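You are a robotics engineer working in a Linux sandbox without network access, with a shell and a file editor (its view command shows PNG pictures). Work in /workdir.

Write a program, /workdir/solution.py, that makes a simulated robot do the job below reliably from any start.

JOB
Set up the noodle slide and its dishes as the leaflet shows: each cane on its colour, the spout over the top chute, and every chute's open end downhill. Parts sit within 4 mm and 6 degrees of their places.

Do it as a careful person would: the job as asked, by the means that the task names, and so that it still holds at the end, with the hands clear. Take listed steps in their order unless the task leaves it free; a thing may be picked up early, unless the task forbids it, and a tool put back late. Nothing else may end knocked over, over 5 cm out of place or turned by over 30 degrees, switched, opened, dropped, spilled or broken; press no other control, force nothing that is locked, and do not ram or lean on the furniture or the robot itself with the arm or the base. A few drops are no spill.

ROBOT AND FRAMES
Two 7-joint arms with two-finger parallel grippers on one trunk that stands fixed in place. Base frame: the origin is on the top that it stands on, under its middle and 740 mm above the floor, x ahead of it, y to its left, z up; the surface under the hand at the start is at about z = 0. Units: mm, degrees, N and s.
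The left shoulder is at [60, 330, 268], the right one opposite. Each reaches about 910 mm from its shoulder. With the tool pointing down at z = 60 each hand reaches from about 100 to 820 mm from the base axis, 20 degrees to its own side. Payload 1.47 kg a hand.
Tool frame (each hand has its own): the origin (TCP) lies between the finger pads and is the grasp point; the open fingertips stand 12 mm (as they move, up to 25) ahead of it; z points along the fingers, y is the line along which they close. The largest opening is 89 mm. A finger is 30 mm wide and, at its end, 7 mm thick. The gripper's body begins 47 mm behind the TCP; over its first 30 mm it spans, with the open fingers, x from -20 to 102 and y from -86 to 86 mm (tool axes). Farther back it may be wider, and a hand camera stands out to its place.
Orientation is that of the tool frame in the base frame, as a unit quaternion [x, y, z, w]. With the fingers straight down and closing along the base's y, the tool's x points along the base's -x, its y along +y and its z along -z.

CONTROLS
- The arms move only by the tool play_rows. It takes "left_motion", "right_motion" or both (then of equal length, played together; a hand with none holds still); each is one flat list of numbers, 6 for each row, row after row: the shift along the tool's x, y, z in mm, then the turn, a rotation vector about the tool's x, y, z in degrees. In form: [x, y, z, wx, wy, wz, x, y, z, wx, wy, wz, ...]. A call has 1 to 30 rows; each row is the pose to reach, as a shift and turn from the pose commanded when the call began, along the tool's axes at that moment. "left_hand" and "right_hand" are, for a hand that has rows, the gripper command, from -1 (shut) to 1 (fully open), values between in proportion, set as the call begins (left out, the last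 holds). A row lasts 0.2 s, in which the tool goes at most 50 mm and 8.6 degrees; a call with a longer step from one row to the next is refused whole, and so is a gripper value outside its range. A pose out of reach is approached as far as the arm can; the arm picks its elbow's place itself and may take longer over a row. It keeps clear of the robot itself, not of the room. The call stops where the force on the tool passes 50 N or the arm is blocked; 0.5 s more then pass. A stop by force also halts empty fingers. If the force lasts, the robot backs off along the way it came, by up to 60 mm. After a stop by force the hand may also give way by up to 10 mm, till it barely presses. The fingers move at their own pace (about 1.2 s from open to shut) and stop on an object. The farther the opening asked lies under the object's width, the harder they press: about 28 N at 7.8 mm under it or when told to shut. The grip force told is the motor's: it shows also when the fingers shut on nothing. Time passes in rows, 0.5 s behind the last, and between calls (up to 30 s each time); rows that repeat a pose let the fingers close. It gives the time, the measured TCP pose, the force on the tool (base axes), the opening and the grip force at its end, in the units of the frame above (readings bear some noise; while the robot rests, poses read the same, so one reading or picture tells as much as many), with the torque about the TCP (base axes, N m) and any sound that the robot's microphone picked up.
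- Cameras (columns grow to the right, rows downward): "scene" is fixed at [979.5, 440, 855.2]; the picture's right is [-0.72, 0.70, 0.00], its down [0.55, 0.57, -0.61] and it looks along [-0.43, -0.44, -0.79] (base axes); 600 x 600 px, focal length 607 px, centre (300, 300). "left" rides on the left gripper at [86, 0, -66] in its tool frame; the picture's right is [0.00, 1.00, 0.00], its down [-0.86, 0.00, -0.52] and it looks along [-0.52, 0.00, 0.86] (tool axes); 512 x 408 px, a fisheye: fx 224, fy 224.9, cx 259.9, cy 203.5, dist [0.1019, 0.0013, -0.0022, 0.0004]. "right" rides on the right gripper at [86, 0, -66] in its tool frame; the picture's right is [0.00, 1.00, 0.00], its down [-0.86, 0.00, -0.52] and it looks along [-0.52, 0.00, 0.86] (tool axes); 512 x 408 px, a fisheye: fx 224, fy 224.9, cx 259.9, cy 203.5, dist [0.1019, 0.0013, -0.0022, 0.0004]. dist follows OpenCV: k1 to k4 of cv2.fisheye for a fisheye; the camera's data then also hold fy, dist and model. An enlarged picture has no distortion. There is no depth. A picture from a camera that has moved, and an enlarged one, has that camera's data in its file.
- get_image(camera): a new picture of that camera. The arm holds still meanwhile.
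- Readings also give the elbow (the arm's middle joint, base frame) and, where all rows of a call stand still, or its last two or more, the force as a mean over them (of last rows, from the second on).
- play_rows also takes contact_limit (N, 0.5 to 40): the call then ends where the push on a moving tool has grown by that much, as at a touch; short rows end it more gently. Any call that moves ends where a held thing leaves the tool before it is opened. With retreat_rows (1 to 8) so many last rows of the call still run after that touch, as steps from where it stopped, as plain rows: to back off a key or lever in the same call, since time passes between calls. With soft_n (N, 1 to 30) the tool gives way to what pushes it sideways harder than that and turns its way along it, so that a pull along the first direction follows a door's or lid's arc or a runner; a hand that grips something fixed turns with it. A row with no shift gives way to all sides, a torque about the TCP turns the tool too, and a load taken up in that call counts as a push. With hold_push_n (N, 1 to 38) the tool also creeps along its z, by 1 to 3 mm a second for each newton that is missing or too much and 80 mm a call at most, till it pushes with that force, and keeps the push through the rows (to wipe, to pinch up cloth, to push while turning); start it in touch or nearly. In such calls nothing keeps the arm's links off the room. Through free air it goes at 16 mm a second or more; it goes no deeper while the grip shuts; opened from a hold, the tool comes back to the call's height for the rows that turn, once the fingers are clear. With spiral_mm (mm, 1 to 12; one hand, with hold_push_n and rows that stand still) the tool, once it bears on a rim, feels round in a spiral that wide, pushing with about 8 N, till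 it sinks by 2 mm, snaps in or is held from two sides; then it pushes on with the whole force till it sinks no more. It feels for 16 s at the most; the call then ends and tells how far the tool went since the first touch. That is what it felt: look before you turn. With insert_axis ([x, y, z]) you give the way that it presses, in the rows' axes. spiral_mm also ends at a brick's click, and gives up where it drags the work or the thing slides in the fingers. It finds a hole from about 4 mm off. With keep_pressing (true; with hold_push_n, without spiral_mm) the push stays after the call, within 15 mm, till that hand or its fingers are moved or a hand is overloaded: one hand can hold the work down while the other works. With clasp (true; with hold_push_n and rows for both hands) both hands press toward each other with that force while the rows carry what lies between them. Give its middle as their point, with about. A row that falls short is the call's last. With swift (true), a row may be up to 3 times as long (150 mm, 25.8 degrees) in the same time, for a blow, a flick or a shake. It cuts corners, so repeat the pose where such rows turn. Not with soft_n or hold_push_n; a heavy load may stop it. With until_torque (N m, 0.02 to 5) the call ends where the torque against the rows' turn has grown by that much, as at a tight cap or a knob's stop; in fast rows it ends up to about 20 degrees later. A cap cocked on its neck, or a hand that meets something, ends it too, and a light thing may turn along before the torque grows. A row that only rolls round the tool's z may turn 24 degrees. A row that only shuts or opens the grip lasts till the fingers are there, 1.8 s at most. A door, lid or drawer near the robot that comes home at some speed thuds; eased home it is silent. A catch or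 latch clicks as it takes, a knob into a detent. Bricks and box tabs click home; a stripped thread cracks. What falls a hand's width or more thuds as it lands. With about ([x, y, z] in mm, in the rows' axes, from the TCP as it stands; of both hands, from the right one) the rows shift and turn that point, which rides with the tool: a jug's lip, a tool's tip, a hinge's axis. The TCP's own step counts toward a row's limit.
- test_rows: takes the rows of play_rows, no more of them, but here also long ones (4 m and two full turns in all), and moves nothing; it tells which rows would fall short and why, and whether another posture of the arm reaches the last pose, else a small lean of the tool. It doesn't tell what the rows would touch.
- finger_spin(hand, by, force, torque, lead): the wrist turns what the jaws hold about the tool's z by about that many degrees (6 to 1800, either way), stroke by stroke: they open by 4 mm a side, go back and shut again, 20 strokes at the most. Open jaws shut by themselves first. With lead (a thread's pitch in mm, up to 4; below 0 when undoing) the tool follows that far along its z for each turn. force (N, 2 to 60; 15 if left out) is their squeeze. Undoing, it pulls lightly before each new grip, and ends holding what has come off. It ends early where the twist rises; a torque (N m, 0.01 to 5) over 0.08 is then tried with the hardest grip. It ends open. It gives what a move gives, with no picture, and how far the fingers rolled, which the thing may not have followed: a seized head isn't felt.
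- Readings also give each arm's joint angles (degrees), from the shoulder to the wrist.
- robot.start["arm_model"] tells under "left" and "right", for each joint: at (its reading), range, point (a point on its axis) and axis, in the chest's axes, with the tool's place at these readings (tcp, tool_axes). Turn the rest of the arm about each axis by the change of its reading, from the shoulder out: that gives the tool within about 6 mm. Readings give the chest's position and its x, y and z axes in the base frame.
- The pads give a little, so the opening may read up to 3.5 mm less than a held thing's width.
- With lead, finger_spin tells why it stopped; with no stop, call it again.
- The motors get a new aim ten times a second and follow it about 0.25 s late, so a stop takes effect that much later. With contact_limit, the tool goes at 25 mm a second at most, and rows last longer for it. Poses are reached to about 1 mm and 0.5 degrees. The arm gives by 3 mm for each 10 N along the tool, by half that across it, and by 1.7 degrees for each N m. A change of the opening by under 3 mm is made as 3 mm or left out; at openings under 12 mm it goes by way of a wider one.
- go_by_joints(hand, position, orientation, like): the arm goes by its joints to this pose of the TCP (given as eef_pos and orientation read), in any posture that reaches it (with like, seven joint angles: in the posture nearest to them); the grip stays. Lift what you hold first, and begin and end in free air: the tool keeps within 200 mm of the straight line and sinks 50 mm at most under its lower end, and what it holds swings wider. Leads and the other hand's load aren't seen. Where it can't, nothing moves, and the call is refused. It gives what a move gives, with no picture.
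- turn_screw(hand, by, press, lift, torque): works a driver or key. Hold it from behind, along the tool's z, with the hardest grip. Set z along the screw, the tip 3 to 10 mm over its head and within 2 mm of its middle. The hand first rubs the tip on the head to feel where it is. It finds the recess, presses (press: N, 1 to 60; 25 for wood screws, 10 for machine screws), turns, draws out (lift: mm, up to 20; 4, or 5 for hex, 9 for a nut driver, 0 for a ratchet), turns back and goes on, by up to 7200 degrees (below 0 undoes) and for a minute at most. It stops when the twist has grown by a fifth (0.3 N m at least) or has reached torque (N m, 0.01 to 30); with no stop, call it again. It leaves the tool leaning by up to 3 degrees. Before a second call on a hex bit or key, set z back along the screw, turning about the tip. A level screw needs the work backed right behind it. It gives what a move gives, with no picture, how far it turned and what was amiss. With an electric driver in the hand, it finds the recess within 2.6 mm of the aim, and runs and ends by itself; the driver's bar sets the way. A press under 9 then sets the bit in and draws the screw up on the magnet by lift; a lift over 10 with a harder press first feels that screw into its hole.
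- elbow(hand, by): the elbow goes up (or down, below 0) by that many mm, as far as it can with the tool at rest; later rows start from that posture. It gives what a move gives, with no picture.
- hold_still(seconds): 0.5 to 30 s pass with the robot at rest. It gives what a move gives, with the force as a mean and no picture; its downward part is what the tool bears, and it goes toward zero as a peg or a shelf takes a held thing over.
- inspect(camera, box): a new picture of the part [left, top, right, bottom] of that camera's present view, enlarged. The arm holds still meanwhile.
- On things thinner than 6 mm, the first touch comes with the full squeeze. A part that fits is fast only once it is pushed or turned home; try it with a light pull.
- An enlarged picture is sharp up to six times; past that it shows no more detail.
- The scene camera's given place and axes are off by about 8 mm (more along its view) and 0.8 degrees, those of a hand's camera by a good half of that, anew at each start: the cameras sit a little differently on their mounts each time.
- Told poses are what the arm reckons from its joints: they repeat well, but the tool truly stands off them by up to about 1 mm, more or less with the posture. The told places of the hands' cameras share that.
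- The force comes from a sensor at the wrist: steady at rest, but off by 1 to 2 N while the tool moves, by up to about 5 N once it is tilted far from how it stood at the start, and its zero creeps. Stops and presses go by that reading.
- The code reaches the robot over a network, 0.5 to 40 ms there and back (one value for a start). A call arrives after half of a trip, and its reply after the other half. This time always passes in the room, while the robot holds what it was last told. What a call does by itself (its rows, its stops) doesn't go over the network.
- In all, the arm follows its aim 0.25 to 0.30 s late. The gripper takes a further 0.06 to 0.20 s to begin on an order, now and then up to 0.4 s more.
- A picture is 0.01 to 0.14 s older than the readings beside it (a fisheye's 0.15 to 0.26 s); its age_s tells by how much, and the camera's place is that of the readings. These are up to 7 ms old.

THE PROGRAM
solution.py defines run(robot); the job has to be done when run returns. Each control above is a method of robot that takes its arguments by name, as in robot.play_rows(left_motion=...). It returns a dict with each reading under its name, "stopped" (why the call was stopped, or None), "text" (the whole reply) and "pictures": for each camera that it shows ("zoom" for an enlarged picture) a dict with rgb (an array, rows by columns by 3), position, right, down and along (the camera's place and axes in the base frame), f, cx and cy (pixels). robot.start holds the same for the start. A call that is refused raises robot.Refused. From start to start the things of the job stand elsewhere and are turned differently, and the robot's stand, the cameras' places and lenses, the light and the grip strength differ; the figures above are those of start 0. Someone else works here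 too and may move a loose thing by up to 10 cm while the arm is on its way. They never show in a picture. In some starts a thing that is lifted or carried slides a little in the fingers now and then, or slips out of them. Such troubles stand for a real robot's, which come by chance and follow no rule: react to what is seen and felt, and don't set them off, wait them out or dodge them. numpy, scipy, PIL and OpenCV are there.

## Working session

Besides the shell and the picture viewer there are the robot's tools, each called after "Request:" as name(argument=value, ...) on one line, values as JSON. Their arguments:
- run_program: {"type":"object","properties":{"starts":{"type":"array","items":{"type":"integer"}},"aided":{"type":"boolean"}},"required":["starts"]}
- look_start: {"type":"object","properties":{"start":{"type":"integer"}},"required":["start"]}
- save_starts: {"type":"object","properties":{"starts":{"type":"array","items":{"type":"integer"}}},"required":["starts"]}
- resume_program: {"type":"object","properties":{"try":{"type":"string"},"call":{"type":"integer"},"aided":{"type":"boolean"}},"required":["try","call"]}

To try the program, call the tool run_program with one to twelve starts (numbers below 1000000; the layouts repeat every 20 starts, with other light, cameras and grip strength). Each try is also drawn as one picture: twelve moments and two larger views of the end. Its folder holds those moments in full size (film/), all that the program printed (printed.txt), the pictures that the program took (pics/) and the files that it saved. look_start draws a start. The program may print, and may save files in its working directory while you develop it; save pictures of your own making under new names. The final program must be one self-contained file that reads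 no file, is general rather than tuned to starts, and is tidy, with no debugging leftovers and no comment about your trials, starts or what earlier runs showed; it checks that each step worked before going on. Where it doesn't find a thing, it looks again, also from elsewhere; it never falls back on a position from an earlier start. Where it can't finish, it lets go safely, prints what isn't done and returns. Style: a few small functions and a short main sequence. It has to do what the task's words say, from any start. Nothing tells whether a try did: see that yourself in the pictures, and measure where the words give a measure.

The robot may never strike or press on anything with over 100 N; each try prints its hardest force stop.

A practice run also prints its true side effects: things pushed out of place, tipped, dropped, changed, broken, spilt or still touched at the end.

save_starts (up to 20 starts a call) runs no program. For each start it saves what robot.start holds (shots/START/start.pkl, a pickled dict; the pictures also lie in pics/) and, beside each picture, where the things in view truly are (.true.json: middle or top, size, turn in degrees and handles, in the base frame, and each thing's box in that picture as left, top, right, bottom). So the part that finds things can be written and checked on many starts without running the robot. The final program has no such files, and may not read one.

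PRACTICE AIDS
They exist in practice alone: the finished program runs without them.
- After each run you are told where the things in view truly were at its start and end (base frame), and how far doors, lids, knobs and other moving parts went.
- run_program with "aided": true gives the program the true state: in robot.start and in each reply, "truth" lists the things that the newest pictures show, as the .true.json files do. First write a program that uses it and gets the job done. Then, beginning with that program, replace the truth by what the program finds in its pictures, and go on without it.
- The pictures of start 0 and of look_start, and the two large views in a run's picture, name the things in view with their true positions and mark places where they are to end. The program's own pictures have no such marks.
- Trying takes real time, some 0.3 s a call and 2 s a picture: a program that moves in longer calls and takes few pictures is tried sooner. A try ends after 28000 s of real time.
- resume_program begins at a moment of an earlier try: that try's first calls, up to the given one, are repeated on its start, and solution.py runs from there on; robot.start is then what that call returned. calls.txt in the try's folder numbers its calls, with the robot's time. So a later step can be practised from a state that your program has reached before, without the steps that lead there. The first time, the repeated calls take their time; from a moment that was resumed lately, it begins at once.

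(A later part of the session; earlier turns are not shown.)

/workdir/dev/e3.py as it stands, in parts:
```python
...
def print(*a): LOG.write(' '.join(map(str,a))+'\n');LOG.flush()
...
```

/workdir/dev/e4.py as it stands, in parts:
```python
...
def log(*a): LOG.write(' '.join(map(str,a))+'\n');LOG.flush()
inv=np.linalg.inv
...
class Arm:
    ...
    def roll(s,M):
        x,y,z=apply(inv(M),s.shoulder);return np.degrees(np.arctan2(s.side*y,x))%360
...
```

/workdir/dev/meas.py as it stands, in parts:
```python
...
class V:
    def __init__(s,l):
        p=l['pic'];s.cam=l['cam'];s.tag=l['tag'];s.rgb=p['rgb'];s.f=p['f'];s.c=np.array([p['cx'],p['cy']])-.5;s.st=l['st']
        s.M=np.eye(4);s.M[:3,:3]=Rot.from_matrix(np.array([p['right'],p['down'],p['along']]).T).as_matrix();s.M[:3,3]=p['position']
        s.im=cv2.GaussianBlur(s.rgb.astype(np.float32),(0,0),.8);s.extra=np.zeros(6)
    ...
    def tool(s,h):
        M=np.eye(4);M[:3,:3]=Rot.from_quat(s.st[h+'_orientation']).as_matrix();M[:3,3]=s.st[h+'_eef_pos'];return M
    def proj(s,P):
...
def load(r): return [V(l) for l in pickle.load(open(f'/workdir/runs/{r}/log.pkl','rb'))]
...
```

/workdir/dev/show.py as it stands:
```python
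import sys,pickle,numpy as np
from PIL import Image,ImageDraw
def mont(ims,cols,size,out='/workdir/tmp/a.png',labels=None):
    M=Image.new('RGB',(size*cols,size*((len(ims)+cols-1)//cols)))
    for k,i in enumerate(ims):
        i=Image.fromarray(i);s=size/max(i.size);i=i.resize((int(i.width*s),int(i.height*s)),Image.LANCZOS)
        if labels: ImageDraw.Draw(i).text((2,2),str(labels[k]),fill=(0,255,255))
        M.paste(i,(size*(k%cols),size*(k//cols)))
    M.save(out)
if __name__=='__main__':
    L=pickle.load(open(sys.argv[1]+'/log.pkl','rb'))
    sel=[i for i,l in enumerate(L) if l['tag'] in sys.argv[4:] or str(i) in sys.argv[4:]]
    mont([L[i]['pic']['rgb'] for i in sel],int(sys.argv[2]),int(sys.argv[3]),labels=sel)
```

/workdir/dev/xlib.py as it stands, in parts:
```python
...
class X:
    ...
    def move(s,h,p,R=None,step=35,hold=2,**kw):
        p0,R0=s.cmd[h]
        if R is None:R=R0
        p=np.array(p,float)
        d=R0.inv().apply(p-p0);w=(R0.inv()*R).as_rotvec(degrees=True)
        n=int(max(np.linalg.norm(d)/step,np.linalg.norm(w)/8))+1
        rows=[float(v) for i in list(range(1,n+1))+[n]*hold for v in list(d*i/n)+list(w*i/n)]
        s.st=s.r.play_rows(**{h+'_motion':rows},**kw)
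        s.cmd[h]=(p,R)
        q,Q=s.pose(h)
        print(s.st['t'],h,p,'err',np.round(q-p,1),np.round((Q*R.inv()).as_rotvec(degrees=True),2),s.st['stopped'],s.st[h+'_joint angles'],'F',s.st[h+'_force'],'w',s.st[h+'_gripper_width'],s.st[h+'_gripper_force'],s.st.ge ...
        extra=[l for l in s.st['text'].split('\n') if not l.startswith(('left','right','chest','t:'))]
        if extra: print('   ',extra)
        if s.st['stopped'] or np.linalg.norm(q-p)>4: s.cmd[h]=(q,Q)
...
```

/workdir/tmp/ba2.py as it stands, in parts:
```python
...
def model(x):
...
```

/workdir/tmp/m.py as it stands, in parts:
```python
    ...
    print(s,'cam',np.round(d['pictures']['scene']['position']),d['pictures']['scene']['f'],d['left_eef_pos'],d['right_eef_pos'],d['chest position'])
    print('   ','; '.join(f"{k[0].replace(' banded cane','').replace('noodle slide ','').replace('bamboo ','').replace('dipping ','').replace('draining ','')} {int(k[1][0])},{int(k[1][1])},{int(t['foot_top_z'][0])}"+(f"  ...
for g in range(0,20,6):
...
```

View /workdir/tmp/a.png

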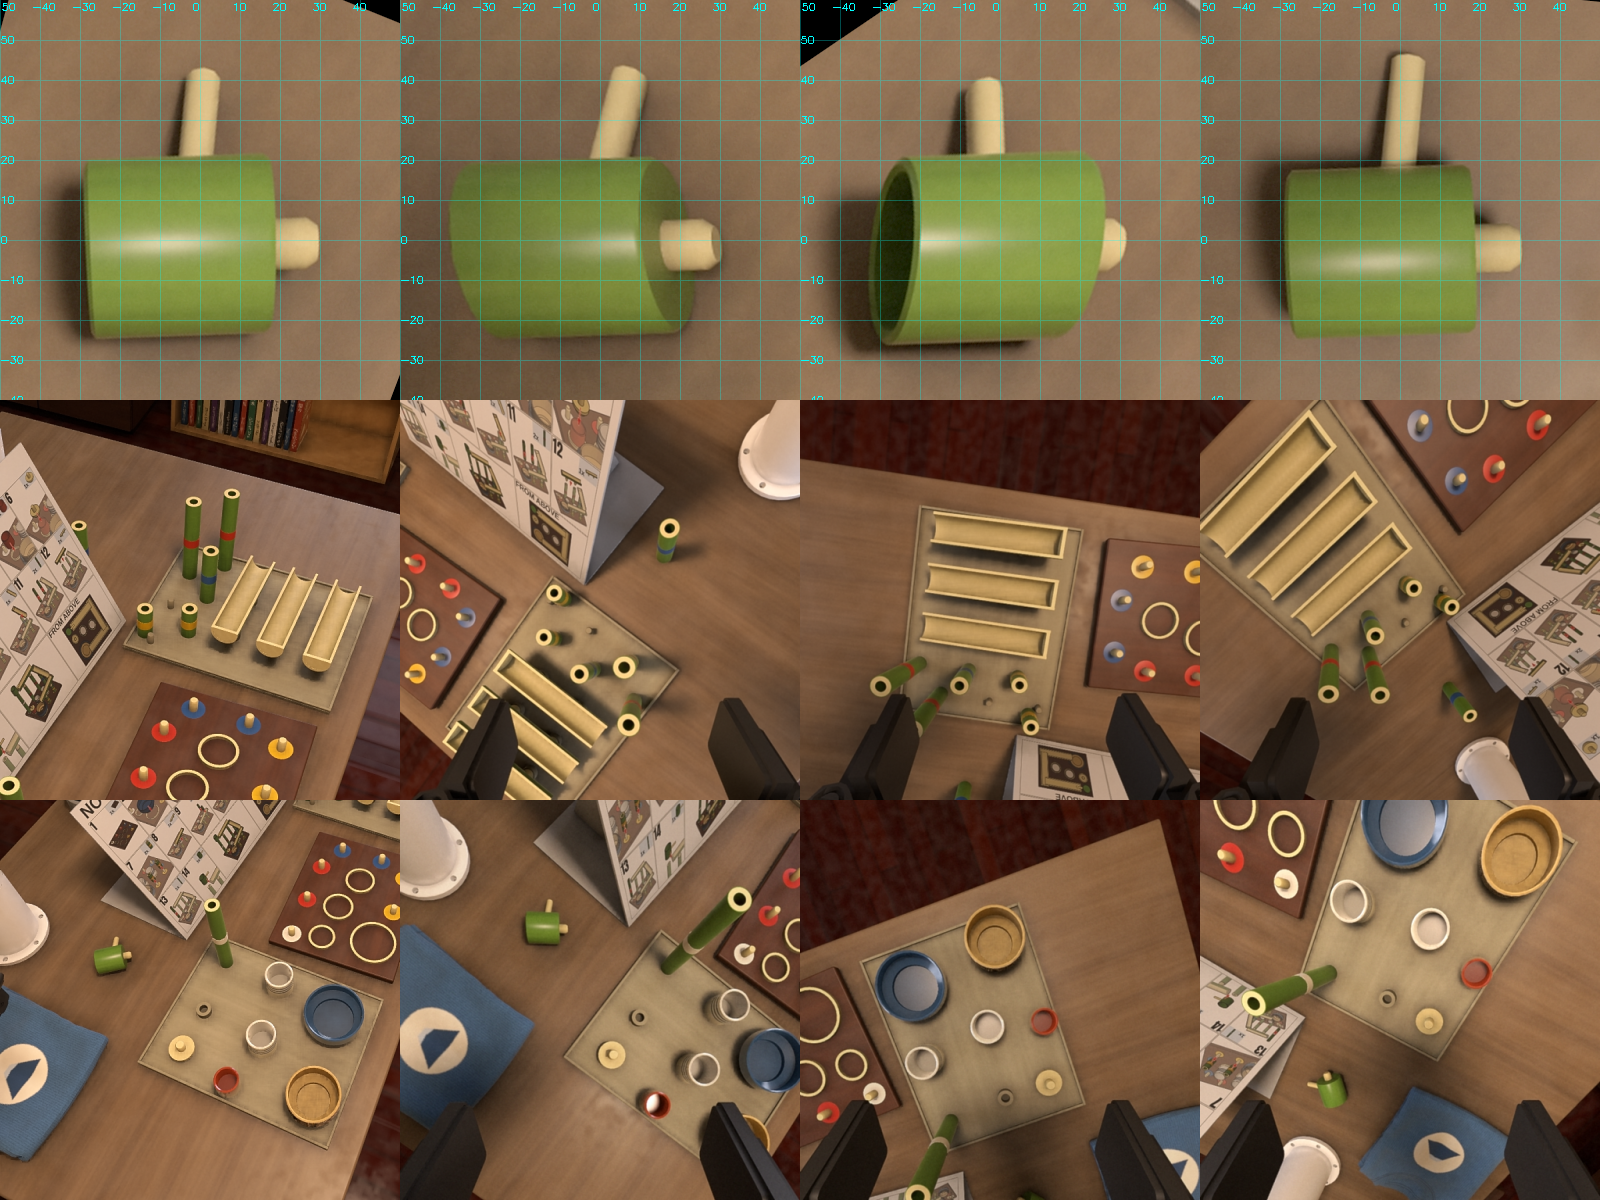

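```bash
cd /workdir; cat > tmp/t.py <<'E'
from meas import *
np.set_printoptions(precision=1,suppress=True)
sd=[v for v in load('007_start1') if v.tag=='side']
def ray(v,u): M=v.pose();return M[:3,3],M[:3,:3]@np.r_[(np.array(u)*v.rgb.shape[0]/400-v.c)/v.f,1]
def at(v,u,z=0): o,d=ray(v,u);return o+d*(z-o[2])/d[2]
a=at(sd[5],(228,125),1);b=at(sd[2],(188,184),1);print(a,at(sd[5],(135,43),1),b,at(sd[2],(264,88),1))
o,d=ray(sd[0],(20,43));n=(b-a);print(o+d*((b-o)@n)/(d@n))
print([at(sd[6],u,10) for u in[(60,162),(217,104),(285,304)]],[at(sd[3],u,10) for u in[(119,106),(283,129),(250,330)]])
print('table',at(sd[6],(360,19)),at(sd[6],(399,210)),at(sd[0],(399,114)),at(sd[0],(10,12)),'cloth',at(sd[5],(132,225)))
E
./py tmp/t.py
mkdir -p src; cat > src/a_shapes.py <<'E'
"""Sets up the noodle slide and its dishes, in the order of the leaflet.

Every thing has a small solid model. The models are matched to the pictures to
find the things and to calibrate the cameras, and they keep the hands clear.
Poses are 4 x 4 matrices in the base frame; units are mm, degrees and N.
"""
import itertools
from functools import cached_property, lru_cache

import cv2
import numpy as np
from numpy.linalg import inv, norm
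from scipy.spatial.transform import Rotation


# ---------------------------------------------------------------- geometry

def unit(v):
    return np.asarray(v, float) / (norm(v, axis=-1, keepdims=True) + 1e-12)


def pose(shift=(0, 0, 0), turn=(0, 0, 0)):
    """The pose with this position and rotation vector."""
    matrix = np.eye(4)
    matrix[:3, :3] = cv2.Rodrigues(np.radians(np.asarray(turn, float)))[0]
    matrix[:3, 3] = shift
    return matrix


def spin(angle):
    return pose(turn=(0, 0, angle))


def pitch(angle):
    return pose(turn=(0, angle, 0))


def along_z(distance):
    return pose((0, 0, distance))


def as_row(matrix):
    """Position and rotation vector of a pose."""
    return np.r_[matrix[:3, 3], Rotation.from_matrix(matrix[:3, :3]).as_rotvec(degrees=True)]


def apply(matrix, points):
    return np.asarray(points) @ matrix[:3, :3].T + matrix[:3, 3]


def angle_between(a, b):
    return np.degrees(np.arccos(np.clip(unit(a) @ unit(b), -1, 1)))


def spaced(low, high, step):
    """The middles of equal pieces, at most step long, of an interval."""
    count = max(1, int(np.ceil((high - low) / step)))
    return low + (np.arange(count) + 0.5) * (high - low) / count


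def grid(*axes):
    return np.stack(np.meshgrid(*axes, indexing="ij"), -1).reshape(-1, len(axes))


def radials(radius, step):
    """Level unit vectors to points about step apart round a circle."""
    angles = spaced(0, 2 * np.pi, min(step / radius, 0.8))
    return np.c_[np.cos(angles), np.sin(angles), 0 * angles]


# ---------------------------------------------------------------- solid models

UP = np.array([0.0, 0.0, 1.0])


class Solid:
    """A box, or what a box holds of a tube about its z axis.

    colours: of the outside, and of the ends and the bore.
    lines: the outlines that show in a picture: (t)op, (b)ottom, (s)ides.
    """

    def __init__(self, colours, low, high, lines="", outer=0, bore=0, at=np.eye(4)):
        self.skin, self.cut = colours.split()[0], colours.split()[-1]
        self.low, self.high = np.array(low, float), np.array(high, float)
        self.lines, self.outer, self.bore = lines, outer, bore
        self.at, self.into = at, inv(at)

    def _place(self, points, extra):
        """Rows of each point that lies in the box, in the shape's frame, and its extra."""
        keep = ((points > self.low - 1e-6) & (points < self.high + 1e-6)).all(1)
        extra = np.broadcast_to(extra, (len(points), np.shape(extra)[-1]))
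        return np.c_[apply(self.at, points), extra][keep]

    def edges(self, step):
        """Rows of point and direction along the ends' outlines."""
        turned = self.at[:3, :3].T
        for end, z in (("b", self.low[2]), ("t", self.high[2])):
            if end not in self.lines:
                continue
            for radius in filter(None, (self.outer, self.bore)):
                out = radials(radius, step)
                yield self._place(radius * out + z * UP, np.cross(UP, out) @ turned)
            for x, y, _ in () if self.outer else (self.low, self.high):
                yield self._place(grid(spaced(self.low[0], self.high[0], step), y, z), turned[0])
                yield self._place(grid(x, spaced(self.low[1], self.high[1], step), z), turned[1])

    def flanks(self, eye, step):
        """Rows of point and direction along a tube's sides, as seen from eye."""
        x, y, _ = apply(self.into, eye)
        if "s" in self.lines and np.hypot(x, y) > self.outer:
            heights = spaced(self.low[2], self.high[2], step)
            for side in (-1, 1):
                a = np.arctan2(y, x) + side * np.arccos(self.outer / np.hypot(x, y))
                line = grid(self.outer * np.cos(a), self.outer * np.sin(a), heights)
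                yield self._place(line, self.at[:3, 2])

    def surface(self, step):
        """Rows of point and colour number all over the solid."""
        skin, cut = [list(COLOURS).index(self.skin)], [list(COLOURS).index(self.cut)]
        spans = [np.linspace(a, b, int((b - a) / step) + 2) for a, b in zip(self.low, self.high)]
        if not self.outer:
            points = grid(*spans)
            yield self._place(points[((points == self.low) | (points == self.high)).any(1)], cut)
            return
        rings = [(self.outer, z, skin) for z in spans[2]]
        rings += [(self.bore, z, cut) for z in spans[2] if self.bore]
        rings += [(r, z, cut) for r in spaced(self.bore, self.outer, step) for z in spans[2][[0, -1]]]
        for radius, z, colour in rings:
            yield self._place(radius * radials(radius, step) + z * UP, colour)

    def distance(self, points):
        """How far points lie outside the solid; below 0 inside it."""
        local = apply(self.into, points).T
        beyond = np.maximum(self.low[:, None] - local, local - self.high[:, None])
        if self.outer:
            radius = np.hypot(local[0], local[1])
            wall = np.maximum(radius - self.outer, self.bore - radius if self.bore else -np.inf)
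            beyond = np.array([np.maximum(wall, beyond[:2].max(0)), beyond[2]])
        return norm(np.maximum(beyond, 0), axis=0) + np.minimum(beyond.max(0), 0)

    def hides(self, points, eye, graze=0.3):
        """Which of the sight lines from points to eye pass through the solid."""
        start = apply(self.into, points).T
        way = apply(self.into, eye)[:, None] - start + 1e-9
        a, b = (self.low[:, None] + graze - start) / way, (self.high[:, None] - graze - start) / way
        enter, leave = np.minimum(a, b).max(0).clip(0), np.maximum(a, b).min(0).clip(None, 1)
        if not self.outer:
            return enter < leave
        speed = way[0] ** 2 + way[1] ** 2
        middle = -(start[0] * way[0] + start[1] * way[1]) / speed
        miss = start[0] ** 2 + start[1] ** 2 - middle ** 2 * speed
        outer, inner = (np.sqrt(np.maximum(r ** 2 - miss, 0) / speed)
                        for r in (self.outer - graze, self.bore + graze))
        enter, leave = np.maximum(enter, middle - outer), np.minimum(leave, middle + outer)
        return (enter < leave) & ((enter < middle - inner) | (leave > middle + inner))


def tube(colours, radius, bottom, top, lines="", bore=0, at=np.eye(4)):
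    return Solid(colours, (-radius, -radius, bottom), (radius, radius, top), lines, radius, bore, at)


def shuffled(rows):
    """The rows in an order in which any first few are a fair sample."""
    return np.random.default_rng(0).permutation(np.vstack(list(rows)))


class Shape:
    """Solids that make up a thing; step is the spacing of the points taken on them."""

    def __init__(self, solids, step=2.5):
        self.solids, self.step = solids, step
        corners = np.vstack([apply(s.at, grid(*zip(s.low, s.high))) for s in solids])
        self.middle = (corners.min(0) + corners.max(0)) / 2
        self.radius = norm(corners - self.middle, axis=1).max()
        self.height = corners[:, 2].max()

    @cached_property
    def surface(self):
        return shuffled(rows for s in self.solids for rows in s.surface(1.5 * self.step))

    @cached_property
    def edges(self):
        return [rows for s in self.solids for rows in s.edges(self.step)]

    def outline(self, eye):
        return shuffled(self.edges + [rows for s in self.solids for rows in s.flanks(eye, self.step)])

    def distance(self, points):
        return np.min([s.distance(points) for s in self.solids], 0)


class Thing:
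    def __init__(self, kind, at, shape=None):
        self.kind, self.pose, self.shape = kind, at, shape or SHAPES[kind]

    @property
    def middle(self):
        return apply(self.pose, self.shape.middle)

    @property
    def points(self):
        return apply(self.pose, self.shape.surface[:, :3])

    def hides(self, points, eye):
        hidden = np.zeros(len(points), bool)
        towards = self.middle - eye
        near = towards @ towards - (unit(points - eye) @ towards) ** 2 < self.shape.radius ** 2
        if near.any():
            into = inv(self.pose)
            points, eye = apply(into, points[near]), apply(into, eye)
            hidden[near] = np.any([s.hides(points, eye) for s in self.shape.solids], 0)
        return hidden

E
cat > src/b_parts.py <<'E'

# ---------------------------------------------------------------- the kit

# Middle and spread of log(red / green) and log(blue / green), against the table's wood.
COLOURS = {
    "green": (-0.55, -0.45, 0.22, 0.45),
    "blue": (-0.6, 0.65, 0.3, 0.3),
    "red": (0.9, 0.0, 0.4, 0.3),
    "yellow": (0.05, -0.9, 0.2, 0.4),
    "white": (-0.13, 0.17, 0.1, 0.12),
    "cream": (-0.14, -0.13, 0.1, 0.18),
    "wicker": (0.0, -0.35, 0.12, 0.2),
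    "brown": (0.3, 0.1, 0.2, 0.15),
    "any": (0, 0, 9, 9),
}
CANE_LENGTH = {"yellow": 50, "blue": 95, "red": 140, "white": 185}
BOARD_TOP, PIN_LENGTH = 16, 12
# Places on the base. Each pair of pegs is listed in the way the water runs.
PEGS = {"white": [(-107, 80)], "red": [(-29, 80), (51, 80)],
        "blue": [(103, 55), (103, -25)], "yellow": [(79, -77), (-1, -77)]}
RINGS = {"basin": [(-76, -61)], "cup": [(-27, 20), (43, 0)], "pot": [(-97, 27)]}
RING_BORE = {"basin": 36.5, "cup": 23.5, "pot": 19.5}


def base_shape():
    solids = [Solid("brown", (-135, -115, 0), (135, 115, BOARD_TOP))]
    for colour, places in PEGS.items():
        for x, y in places:
            at = pose((x, y, BOARD_TOP))
            solids += [tube(colour, 16.9, -1, 0.1, "t", at=at), tube("cream", 6, 0, 17, "s", at=at),
                       tube("cream", 4.2, 17, 20, at=at)]
    for kind, bore in RING_BORE.items():
        solids += [tube("cream", bore + 4.1, 0, 6, "t", bore, pose((x, y, BOARD_TOP))) for x, y in RINGS[kind]]
    return Shape(solids, 3.5)


def cane_shape(colour):
    length = CANE_LENGTH[colour]
    low, high = length / 2 - 7, length / 2 + 7
    return Shape([tube("green cream", 11.9, 0, 1, "b", 6.3), tube("green", 12, 1, low, "s", 6.3),
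                  tube(colour, 12, low, high, "tbs"), tube("green", 12, high, length - 1, "s", 6.3),
                  tube("green cream", 11.9, length - 1, length, "t", 6.3)], 2)


def pin(at=np.eye(4)):
    return [tube("cream", 4.2, 0, 2.5, "b", at=at), tube("cream", 6, 2.5, PIN_LENGTH, "ts", at=at)]


def chute_shape():
    """A half pipe that falls towards its open end, at +x, on two legs with pins."""
    slope = pose((0, 0, 47.7), (0, 4, 0))
    lengthwise = slope @ pitch(90)
    solids = [Solid("green cream", (0, -20, -90), (20, 20, 90), "ts", 20, 16, lengthwise),
              Solid("green cream", (0, -20, -90), (20, 20, -86), "b", 20, 0, lengthwise),
              Solid("cream", (-90, -20, 0), (90, -16, 4), "t", at=slope),
              Solid("cream", (-90, 16, 0), (90, 20, 4), "t", at=slope),
              Solid("cream", (-90, -20, 0), (-86, 20, 4), "t", at=slope)]
    for x, top in ((-40, 32), (40, 26.5)):
        solids += [tube("cream", 10, PIN_LENGTH, top, "bs", at=pose((x, 0, 0))), *pin(pose((x, 0, 0)))]
    return Shape(solids)


SHAPES = {
    "base": base_shape(),
    "leaflet": Shape([Solid("white", (-300, -205, -2), (0, 205, 0), "t", at=pitch(50)),
                      Solid("any", (-150, -205, 0), (0, 205, 2))], 6),
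    "basin": Shape([tube("blue", 36, 0, 3), tube("blue", 36, 3, 9, "", 33), tube("blue", 44, 9, 14, "", 36),
                    tube("blue", 47.8, 14, 34, "ts", 45)]),
    "basket": Shape([tube("wicker", 28, 0, 3), tube("wicker", 28, 3, 10, "", 25),
                     tube("wicker", 36, 10, 17, "", 28), tube("wicker", 39.8, 17, 44, "ts", 37)]),
    "cup": Shape([tube("white", 23, 0, 3, "bs"), tube("white", 23, 3, 46, "ts", 20)], 2),
    "pot": Shape([tube("red", 19, 0, 3, "bs"), tube("red", 19, 3, 32, "ts", 16)], 2),
    "lid": Shape([tube("cream", 15, 0, 7, "bs"), tube("cream", 20, 7, 12, "tbs"),
                  tube("cream", 7, 12, 27, "tbs")], 1.5),
    "chute": chute_shape(),
    "spout": Shape([*pin(), tube("green", 21, 12, 16, "bs"), tube("green", 21, 16, 58, "ts", 18),
                    tube("cream", 4.2, 20, 52, "ts", at=pose((0, 0, 33), (0, 96, 0)))], 2),
    **{colour + " cane": cane_shape(colour) for colour in CANE_LENGTH},
}


def finger_reach(opening):
    """How far the fingertips stand ahead of the tool's origin."""
    return 25 - 13 * ((opening - 10) / 78.5) ** 2


@lru_cache(None)
def hand_shape(opening):
    """The gripper and its camera in the tool's frame."""
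    pad, tip = opening / 2, finger_reach(opening)
    solids = [Solid("any", (-22, -53, -80), (24, 53, -46)), Solid("any", (-37, -55, -170), (37, 55, -80)),
              Solid("any", (-55, -16, -130), (0, 16, -80)), Solid("any", (0, -8, -132), (80, 8, -88)),
              Solid("any", (73, -16, -106), (112, 16, -60)), tube("any", 46, -295, -170)]
    for at in (spin(0), spin(180)):
        solids += [Solid("any", (-15.5, pad, tip - 46), (15.5, pad + 7, tip), at=at),
                   Solid("any", (-10, pad + 7, tip - 46), (10, pad + 15, tip - 9), at=at),
                   Solid("any", (-14, pad - 2, -80), (14, pad + 30, tip - 43), at=at),
                   Solid("any", (-14, pad, -90), (14, 53 + 0.85 * pad, tip - 55), at=at)]
    return Shape(solids, 5)

E
cat > src/c_vision.py <<'E'

# ---------------------------------------------------------------- pictures

DIRECTIONS = 12


class Offset:
    """A small correction to a camera's told pose."""

    def __init__(self):
        self.pose = np.eye(4)


class View:
    """An enlarged picture, with the robot's own parts as they stood when it was taken."""

    def __init__(self, picture, mount, wood, robot_parts):
        self.told = pose(picture["position"])
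        self.told[:3, :3] = np.c_[picture["right"], picture["down"], picture["along"]]
        self.mount, self.offset, self.robot_parts = mount, Offset(), robot_parts
        self.focal = picture["f"]
        self.lens = np.array([[self.focal, 0, picture["cx"] - 0.5], [0, self.focal, picture["cy"] - 0.5], [0, 0, 1]])
        self.image = cv2.GaussianBlur(picture["rgb"].astype(np.float32), (0, 0), 0.8)
        self.size = np.array(self.image.shape[1::-1])
        self.wood = wood
        self._edge_maps = {}

    @property
    def pose(self):
        return self.told @ self.mount.pose @ self.offset.pose

    @property
    def eye(self):
        return self.pose[:3, 3]

    def scale(self, points):
        """Pixels to the mm at these points."""
        return self.focal / apply(inv(self.pose), points)[..., 2].clip(20)

    def project(self, points):
        seen = apply(inv(self.pose), points) @ self.lens.T
        return seen[..., :2] / seen[..., 2:].clip(1)

    def across(self, points, directions):
        """Unit normals, in the picture, of lines through points."""
        return unit((self.project(points + 0.1 * directions) - self.project(points))[:, ::-1] * (-1, 1))

    def frames(self, points):
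        pixels = self.project(points)
        return ((pixels > 3) & (pixels < self.size - 4)).all(-1)

    def hidden(self, points, things):
        return np.any([thing.hides(points, self.eye) for thing in things], 0)

    def sample(self, pixels):
        return cv2.remap(self.image, pixels.astype(np.float32), None, cv2.INTER_CUBIC,
                         borderMode=cv2.BORDER_REPLICATE)

    @cached_property
    def colour_maps(self):
        """For each colour and pixel, from 0 to 255, how well they agree."""
        tint = tints(self.image) - self.wood
        misfits = [(((tint - c[:2]) / c[2:]) ** 2).sum(-1) for c in np.float32(list(COLOURS.values()))]
        return np.uint8(255 / (1 + (np.array(misfits) / 2.5) ** 2))

    def edge_maps(self, slack):
        """For each direction and pixel, from 0 to 255, how clear an edge lies within slack pixels."""
        if not self._edge_maps:
            level = np.log(self.image + 20)
            dx, dy = (cv2.Sobel(level, -1, *order, scale=1 / 8) for order in ((1, 0), (0, 1)))
            angles = np.arange(DIRECTIONS, dtype=np.float32) * np.pi / DIRECTIONS
            slopes = np.array([norm(dx * np.cos(a) + dy * np.sin(a), axis=-1) for a in angles])
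            clear = (slopes - 1.5 * np.roll(slopes, DIRECTIONS // 2, 0)).clip(0) ** 2
            self._edge_maps[0] = np.uint8(255 * clear / (clear + 0.035 ** 2))
        if slack not in self._edge_maps:
            disc = cv2.getStructuringElement(cv2.MORPH_ELLIPSE, (2 * slack + 1,) * 2)
            self._edge_maps[slack] = np.array([cv2.dilate(m, disc) for m in self._edge_maps[0]])
        return self._edge_maps[slack]


def tints(image):
    level = np.log(np.float32(image) + 6)
    return level[..., [0, 2]] - level[..., 1:2]


def seen_rows(thing, view, rows, others):
    """Those of a thing's model rows that the view shows, and their share of the ones facing it."""
    rows = rows[~thing.hides(apply(thing.pose, rows[:, :3]), view.eye)]
    if others is None:
        return rows, 1.0
    points = apply(thing.pose, rows[:, :3])
    shown = view.frames(points)
    shown[shown] = ~view.hidden(points[shown], [t for t in others if t is not thing] + view.robot_parts)
    return rows[shown], shown.sum() / max(len(shown), 1)


class Pattern:
    """The edges and colours that a thing would show in one view, to be tried at nearby poses."""

    def __init__(self, thing, view, others, count):
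        outline = thing.shape.outline(apply(inv(thing.pose), view.eye))
        self.view, self.scale = view, view.scale(thing.middle)
        self.lines, self.share = seen_rows(thing, view, outline[:count], others)
        self.patches, _ = seen_rows(thing, view, thing.shape.surface[:count], others)
        normals = view.across(apply(thing.pose, self.lines[:, :3]), self.lines[:, 3:] @ thing.pose[:3, :3].T)
        self.directions = np.rint(np.arctan2(normals[:, 1], normals[:, 0]) * DIRECTIONS / np.pi) % DIRECTIONS

    def _look_up(self, maps, layers, points, poses):
        if not len(points):
            return np.full(len(poses), UNSEEN)
        cameras = np.float32(self.view.lens @ inv(self.view.pose)[:3] @ poses).reshape(-1, 4)
        seen = (cameras @ np.float32(np.c_[points, np.ones(len(points))].T)).reshape(len(poses), 3, -1)
        x, y = np.int32(seen[:, :2] / seen[:, 2:].clip(1) + 0.5).transpose(1, 0, 2)
        width, height = self.view.size
        values = maps.take((np.int32(layers) * height + y) * width + x, mode="clip")
        inside = (x > 0) & (x < width) & (y > 0) & (y < height)
        return np.where(inside, values, np.uint8(255 * UNSEEN)).mean(1) / 255

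    def scores(self, poses, slack):
        """How well the view bears out each pose, from 0 to 1, with edges up to slack mm off."""
        edge_maps = self.view.edge_maps(min(int(slack * self.scale + 0.5), 20))
        edges = self._look_up(edge_maps, self.directions, self.lines[:, :3], poses)
        colours = self._look_up(self.view.colour_maps, self.patches[:, 3], self.patches[:, :3], poses)
        return edges * (0.25 + 0.75 * colours)


UNSEEN = 0.45


def scores(patterns, poses, slack):
    total = sum(p.share * p.scores(poses, slack) for p in patterns)
    return (total + np.zeros(len(poses))) / max(sum(p.share for p in patterns), 0.3)


def match(thing, views, others):
    """How well the views bear out a thing's pose, and how many whole views of it they amount to."""
    patterns = [Pattern(thing, view, others, 400) for view in views]
    return scores(patterns, thing.pose[None], 0.8)[0], sum(p.share for p in patterns)


def edge_errors(thing, view, others, reach):
    """Outline points, how far (mm) the picture's nearest edge lies from each, and in which direction."""
    rows, _ = seen_rows(thing, view, thing.shape.outline(apply(inv(thing.pose), view.eye))[:700], others)
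    if len(rows) < 8:
        return None
    points = apply(thing.pose, rows[:, :3])
    pixels, normals = view.project(points), view.across(points, rows[:, 3:] @ thing.pose[:3, :3].T)
    rates = np.stack([((view.project(points + 0.1 * axis) - pixels) * normals).sum(1) for axis in np.eye(3)], 1) * 10
    scale = norm(rates, axis=1)
    span = np.ceil(reach * np.median(scale)) + 2
    steps = np.arange(-span, span + 0.1, 0.5)
    probes = pixels[:, None] + steps[:, None] * normals[:, None]
    profile = sum(view.sample(probes + k * normals[:, None, ::-1] * (-1, 1)) for k in (-1.2, 0, 1.2)) / 3
    slope = norm(profile[:, 2:] - profile[:, :-2], axis=2) / (profile.mean((1, 2))[:, None] + 20)
    before, here, after, steps = slope[:, :-2], slope[:, 1:-1], slope[:, 2:], steps[2:-2]
    merit = ((here > before) & (here >= after) & (here > 0.02)) * here / (here + 0.06)
    best = np.arange(len(points)), (merit * np.exp(-1.5 * (steps / span) ** 2)).argmax(1)
    bend = np.maximum(2 * here[best] - before[best] - after[best], 1e-6)
    found = steps[best[1]] + (0.25 * (after[best] - before[best]) / bend).clip(-0.5, 0.5)
    return points, rates / scale[:, None], found / scale, merit[best] / (0.15 ** 2 + (0.3 / scale) ** 2)


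def fit(things, views, free, others, reaches=(2, 1.5, 1, 0.8)):
    """Moves things and camera offsets till the outlines lie on the pictures' edges.

    free gives, for each that may move, how far it may be off along and about its own axes.
    """
    slots = {item: slice(6 * i, 6 * i + 6) for i, item in enumerate(free)}
    stiffness = np.concatenate(list(free.values())).clip(1e-3) ** -2.0
    moved = np.zeros(len(stiffness))
    for reach in reaches:
        normal, pull = np.diag(stiffness), -stiffness * moved
        for thing, view in itertools.product(things, views):
            measured = edge_errors(thing, view, others, reach)
            if measured is None:
                continue
            points, ways, errors, weights = measured
            weights = weights * min(1, 40 / len(points)) / (1 + (2.5 * errors / reach) ** 2)
            slopes = np.zeros((len(points), len(moved)))
            for item, frame, sign in ((thing, thing.pose, 1), (view.mount, view.pose, -1), (view.offset, view.pose, -1)):
                if item in slots:
                    levers = np.radians(np.cross(points - frame[:3, 3], ways))
                    slopes[:, slots[item]] = sign * np.c_[ways @ frame[:3, :3], levers @ frame[:3, :3]]
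            normal += slopes.T @ (weights[:, None] * slopes)
            pull += slopes.T @ (weights * errors)
        step = np.linalg.solve(normal, pull)
        moved += step
        for item, slot in slots.items():
            item.pose = item.pose @ pose(step[slot][:3], step[slot][3:])


def home_in(thing, views, others, spread, slacks=(3, 2, 1)):
    """Moves a thing to the best of many poses tried within spread (along and about its own axes)."""
    random, centre = np.random.default_rng(0), pose(thing.shape.middle)
    spread = np.array(spread, float)
    for slack in slacks:
        patterns = [Pattern(thing, view, others, 200) for view in views]
        for _ in range(2):
            trials = random.normal(size=(250, 6)) * spread * random.random((250, 1))
            moves = np.tile(np.eye(4), (250, 1, 1))
            moves[:, :3, :3] = Rotation.from_rotvec(trials[:, 3:], degrees=True).as_matrix()
            moves[:, :3, 3] = trials[:, :3]
            poses = thing.pose @ centre @ moves @ inv(centre)
            merit = scores(patterns, poses, slack) + scores(patterns, poses, slack / 3)
            thing.pose = poses[merit.argmax()]
            spread *= 0.75
    return merit.max() / 2


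def resting(kind, attitude, place):
    """A thing in this attitude with its middle over place, and its lowest point at place's height."""
    thing = Thing(kind, attitude)
    thing.pose = pose(place - np.r_[thing.middle[:2], thing.points[:, 2].min()]) @ attitude
    return thing


def guesses(kind, attitudes, views, centre, half_width):
    """The likeliest poses of a thing that rests within a square on the table, with their scores."""
    shifts = grid(*[spaced(-half_width, half_width, 5)] * 2, 0)
    centre = np.r_[centre[:2], 3]
    views = [view for view in views if view.frames(centre + shifts[::7] + 30 * UP).any()]
    for attitude in attitudes if views else ():
        thing = resting(kind, attitude, centre)
        poses = np.tile(thing.pose, (len(shifts), 1, 1))
        poses[:, :3, 3] += shifts
        merit = scores([Pattern(thing, view, None, 90) for view in views], poses, 3.5)
        for _ in range(3):
            best = merit.argmax()
            yield merit[best], Thing(kind, poses[best].copy())
            merit[norm(shifts - shifts[best], axis=1) < 18] = 0


def distinct(ranked, count):
    """The best few of (score, thing) pairs, without those that nearly repeat a better one."""
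    kept = []
    for _, thing in sorted(ranked, key=lambda pair: -pair[0]):
        if all(norm(thing.middle - k.middle) > 14 or norm(thing.pose[:3, :3] - k.pose[:3, :3]) > 0.6 for k in kept):
            kept.append(thing)
            if len(kept) == count:
                break
    return kept

E
cat > dev/off.py <<'E'
import pickle,json,time,glob,sys
for f in ['a_shapes','b_parts','c_vision']: exec(compile(open(f'/workdir/src/{f}.py').read(),f'/workdir/src/{f}.py','exec'))
from show import mont
np.set_printoptions(precision=2,suppress=True,linewidth=170)
def toolpose(st,h): return pose(st[h+'_eef_pos'],Rotation.from_quat(st[h+'_orientation']).as_rotvec(degrees=True))
def truth(s):
    seen={}
    for c in ['scene','left','right']:
        for t in json.load(open(f'/workdir/shots/{s%20}/pics/000_{c}.true.json'))['things']: seen[(t['name'],tuple(t['centre']))]=t
    out=[]
    for t in seen.values():
        k=t['name'].replace(' banded','');k=k if 'cane' in k else k.split()[-1]
        out.append(Thing(k,pose((*t['centre'][:2],t['foot_top_z'][0]),(0,0,t['yaw']))))
    return out
def loadviews(run):
    L=pickle.load(open(f'/workdir/runs/{run}/log.pkl','rb'));M={k:Offset() for k in('left','right','scene')};Vs=[]
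    for l in L:
        v=View(l['pic'],M[l['cam']],np.float32([.28,-.33]),[Thing('hand',toolpose(l['st'],h),hand_shape(round(l['st'][h+'_gripper_width']))) for h in('left','right')])
        v.cam,v.tag,v.rgb=l['cam'],l['tag'],l['pic']['rgb'];Vs.append(v)
    return Vs,M
def draw(v,things,k=2,crop=None,size=None):
    im=cv2.resize(np.uint8(v.image),None,fx=k,fy=k,interpolation=cv2.INTER_CUBIC)
    for t in things:
        rows,_=seen_rows(t,v,t.shape.outline(apply(inv(t.pose),v.eye)),things)
        for u in (v.project(apply(t.pose,rows[:,:3]))+.5)*k-.5: cv2.circle(im,(int(u[0]*16),int(u[1]*16)),10,(255,0,255),-1,cv2.LINE_AA,4)
    if crop is not None:
        u=v.project(crop)*k;h=int(size*v.scale(crop)*k);im=cv2.getRectSubPix(im,(2*h,2*h),tuple(map(float,u)))
    return im
E
cat > tmp/t.py <<'E'
from off import *
def calib(s):
    Vs,M=loadviews(f'007_start{s}');B=[v for v in Vs if v.tag=='base'];t0=time.time()
    G=[g for c in grid([480,640],[-130,30]) for g in guesses('base',[spin(a) for a in range(0,360,4)],B[:1],c,80)]
    C=distinct(G,4);sc=[home_in(c,B[:1],[],(4,4,12,.5,.5,2)) for c in C];base=C[np.argmax(sc)]
    print(s,np.array(sc),as_row(base.pose),time.time()-t0)
    seen=[]
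    for v in B:
        c=distinct(guesses('base',[spin(as_row(base.pose)[5])],[v],base.middle,60),1)[0]
        home_in(c,[v],[],(4,4,12,.7,.7,1));fit([c],[v],{c:(9,9,20,1,1,1)},[]);seen.append(c)
    print(np.array([match(c,[v],[])[0] for c,v in zip(seen,B)]))
    from scipy.optimize import least_squares
    P=grid([-100,0,100],[-80,0,80],18);obs=[v.project(apply(c.pose,P)) for c,v in zip(seen,B)]
    b0=pose((*base.middle[:2],0),(0,0,as_row(base.pose)[5]))
    def f(x):
        base.pose=b0@pose((x[0],x[1],0),(0,0,x[2]))
        for m,r in zip(M.values(),x[3:].reshape(3,6)):m.pose=pose(r[:3],r[3:])
        return np.r_[np.concatenate([(v.project(apply(base.pose,P))-o).ravel() for v,o in zip(B,obs)]),x[3:]/np.tile([6,6,15,.7,.7,.7],3)]
    r=least_squares(f,np.zeros(21));print('rms',r.fun.std(),r.x[3:])
    fit([base],B,{base:(5,5,0,0,0,2),**{m:(5,5,10,.7,.7,.7) for m in M.values()},**{v.offset:(.5,.5,.5,.1,.1,.1) for v in B[1:]}},[],(2,2,1.5,1,1))
    print(as_row(base.pose),as_row(truth(s)[0].pose),np.concatenate([as_row(m.pose) for m in M.values()]),time.time()-t0)
    print(np.array([match(base,[v],[])[0] for v in B]))
    pickle.dump(({k:m.pose for k,m in M.items()},base.pose),open(f'tmp/cal_{s}.pkl','wb'))
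for s in[1,9,10,13]:calib(s)
E
./py tmp/t.py
```

```text
[ 350.3 -214.5    1. ] [ 162.5 -205.1    1. ] [372.2 205.3   1. ] [185.6 213.4   1. ]
[225.9 212.9 261.2]
[array([ 710.9, -192.2,   10. ]), array([ 710.4, -436.2,   10. ]), array([ 393.6, -439.1,   10. ])] [array([712.3, 397.6,  10. ]), array([713.9, 149.9,  10. ]), array([394.9, 147.6,  10. ])]
table [ 754.7 -669.6    0. ] [ 472.7 -653.3    0. ] [706.3 626.    0. ] [-59.7 630.9   0. ] cloth [ 329.5 -430.3    0. ]
1 [0.8  0.72 0.21 0.2 ] [600.99 -20.78  -3.17   0.48   0.54  92.09] 2.3054981231689453
[0.8 0.  0.  0.  0.  0.  0. ]
rms 2.3386272698715582 [-10.93   1.44   8.07  -0.08   0.6   -0.26   2.49 -13.16   7.07  -1.93   0.09  -0.16  -2.54  -1.87  -9.78  -0.17  -0.06  -0.1 ]
[597.66 -26.29   0.     0.     0.    92.83] [598. -27.   0.   0.   0.  93.] [-11.06   1.27   5.03  -0.14   0.6   -0.21   3.25 -10.53   5.54  -1.61  -0.02  -0.14  -4.49  -7.75 -11.55  -0.51  -0.09  -0.65] 3.8599460124969482
[0.8  0.   0.   0.   0.56 0.74 0.71]
9 [0.69 0.69 0.26 0.22] [577.02 -54.94  -8.53  -0.43   0.39  91.65] 2.753601551055908
[0.72 0.   0.   0.   0.   0.   0.  ]
rms 2.003039936094287 [ -4.31  -2.38   7.66  -0.41   0.1   -0.18  -4.04 -11.28   8.14  -1.6   -0.17  -0.01  -0.2   -0.77  -4.39   0.53   0.41   0.03]
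[568.03 -58.06  -0.    -0.     0.    91.63] [566. -59.   0.   0.   0.  92.] [ -4.3   -2.38   7.65  -0.41   0.1   -0.18  -7.95 -13.47  -0.65  -2.03   0.22   0.47  -2.83   0.19  -4.12   0.61   0.6    0.02] 3.994938850402832
[0.72 0.55 0.64 0.61 0.67 0.58 0.63]
10 [0.69 0.24 0.23 0.22] [ 567.82  -26.72    0.76    0.27    0.37 -178.11] 2.1559929847717285
[0.68 0.   0.   0.   0.   0.   0.  ]
rms 1.4417558864694944 [ 4.6  -2.9   8.54 -0.25 -0.19 -0.61 -9.51 -3.54  8.47 -0.27  1.42 -0.38  2.27 -0.99  1.42  0.21  0.23 -0.14]
[ 555.91  -33.67    0.     -0.     -0.   -177.72] [ 555.  -34.    0.   -0.   -0. -177.] [  4.61  -2.9    8.51  -0.25  -0.19  -0.62 -10.92  -2.38   6.62  -0.16   1.58  -0.15   2.34  -2.54   2.17   0.18   0.18  -0.08] 3.404064178466797
[0.68 0.68 0.64 0.64 0.5  0.46 0.49]
13 [0.79 0.21 0.14 0.2 ] [502.12 -79.99   5.35  -0.23   0.37 -83.99] 2.32053279876709
[0.77 0.   0.   0.   0.   0.   0.  ]
rms 1.6298850610601239 [ 2.34  6.25  9.45 -0.23 -0.24  0.36 -4.16 -8.52  7.3  -1.11  0.21  0.35  1.71 -0.46  6.84  0.03  0.32  0.39]
[506.82 -71.83  -0.    -0.    -0.   -84.94] [508. -73.   0.   0.   0. -85.] [ 2.34  6.25  9.45 -0.23 -0.24  0.36 -6.74 -2.79  5.08 -0.35  0.54 -0.06  0.71  0.01  6.59  0.01  0.47  0.95] 3.5450439453125
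[0.77 0.   0.   0.   0.68 0.82 0.77]
```

```bash
cd /workdir; python3 - <<'E'
s=open('src/b_parts.py').read()
s=s.replace('''Solid("white", (-300, -205, -2), (0, 205, 0), "t", at=pitch(50)),
                      Solid("any", (-150, -205, 0), (0, 205, 2))], 6)''','''Solid("any", (-300, -210, -2), (0, 210, 0), "t", at=pitch(60)),
                      Solid("any", (-187, -210, 0), (0, 210, 1), "t")], 5)''')
s=s.replace('''    """The gripper and its camera in the tool's frame."""''','''    """The gripper and wrist in the tool's frame."""''')
s=s.replace('''Solid("any", (-55, -16, -130), (0, 16, -80)), Solid("any", (0, -8, -132), (80, 8, -88)),
              Solid("any", (73, -16, -106), (112, 16, -60)), tube''','''Solid("any", (-55, -16, -130), (0, 16, -80)), tube''')
s=s.replace('''

def finger_reach''','''CAMERA_SHAPE = Shape([Solid("any", (0, -8, -132), (80, 8, -88)), Solid("any", (73, -16, -106), (112, 16, -60))], 5)


def finger_reach''')
open('src/b_parts.py','w').write(s)
s=open('dev/off.py').read()
s=s.replace("for h in('left','right')])","for h in('left','right')]+[Thing('camera',toolpose(l['st'],h),CAMERA_SHAPE) for h in('left','right') if h!=l['cam']])")
open('dev/off.py','w').write(s)
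E
cp tmp/t.py tmp/cal.py; ./py tmp/cal.py | grep -v rms
```

```text
1 [0.8  0.72 0.21 0.2 ] [600.99 -20.78  -3.17   0.48   0.54  92.09] 2.2327141761779785
[0.8  0.79 0.78 0.79 0.77 0.81 0.78]
[597.41 -27.53   0.     0.     0.    92.82] [598. -27.   0.   0.   0.  93.] [ -4.32   0.55 -13.25  -0.3   -0.47   0.33   3.47   2.49   1.5   -0.09   0.02  -0.01  -4.87  -6.98 -12.23  -0.51  -0.11  -0.64] 3.710344076156616
[0.8  0.79 0.78 0.79 0.77 0.81 0.77]
9 [0.69 0.69 0.26 0.22] [577.02 -54.94  -8.53  -0.43   0.39  91.65] 2.2334585189819336
[0.72 0.78 0.78 0.8  0.81 0.82 0.82]
[566.39 -58.84  -0.     0.    -0.    91.87] [566. -59.   0.   0.   0.  92.] [ -0.41   0.7   -1.16  -0.19  -0.28   0.12  -6.63   3.01 -10.24   0.09  -0.12   0.07   0.76  -0.71  -3.19   0.62   0.46  -0.17] 3.638258457183838
[0.72 0.78 0.78 0.79 0.81 0.82 0.82]
10 [0.69 0.24 0.23 0.22] [ 567.82  -26.72    0.76    0.27    0.37 -178.11] 2.343276262283325
[0.68 0.71 0.69 0.71 0.74 0.74 0.74]
[ 556.24  -34.42    0.      0.     -0.   -177.6 ] [ 555.  -34.    0.   -0.   -0. -177.] [ 0.84  2.8   5.52  0.49  0.18  0.1  -0.46  0.21 -8.27 -0.18 -0.12  0.4   3.49 -2.9   2.75  0.18  0.1  -0.16] 3.7986338138580322
[0.68 0.71 0.69 0.71 0.74 0.74 0.74]
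13 [0.79 0.21 0.14 0.2 ] [502.12 -79.99   5.35  -0.23   0.37 -83.99] 2.2471537590026855
[0.77 0.76 0.78 0.79 0.75 0.82 0.79]
[507.68 -71.68  -0.    -0.     0.   -85.04] [508. -73.   0.   0.   0. -85.] [ 0.31  5.48 -2.65 -0.41  0.21 -0.39 -7.89 -1.28  4.64 -0.06  0.73 -0.37  0.3   0.25  6.36  0.01  0.55  1.03] 3.6545934677124023
[0.78 0.76 0.78 0.79 0.75 0.82 0.79]
```

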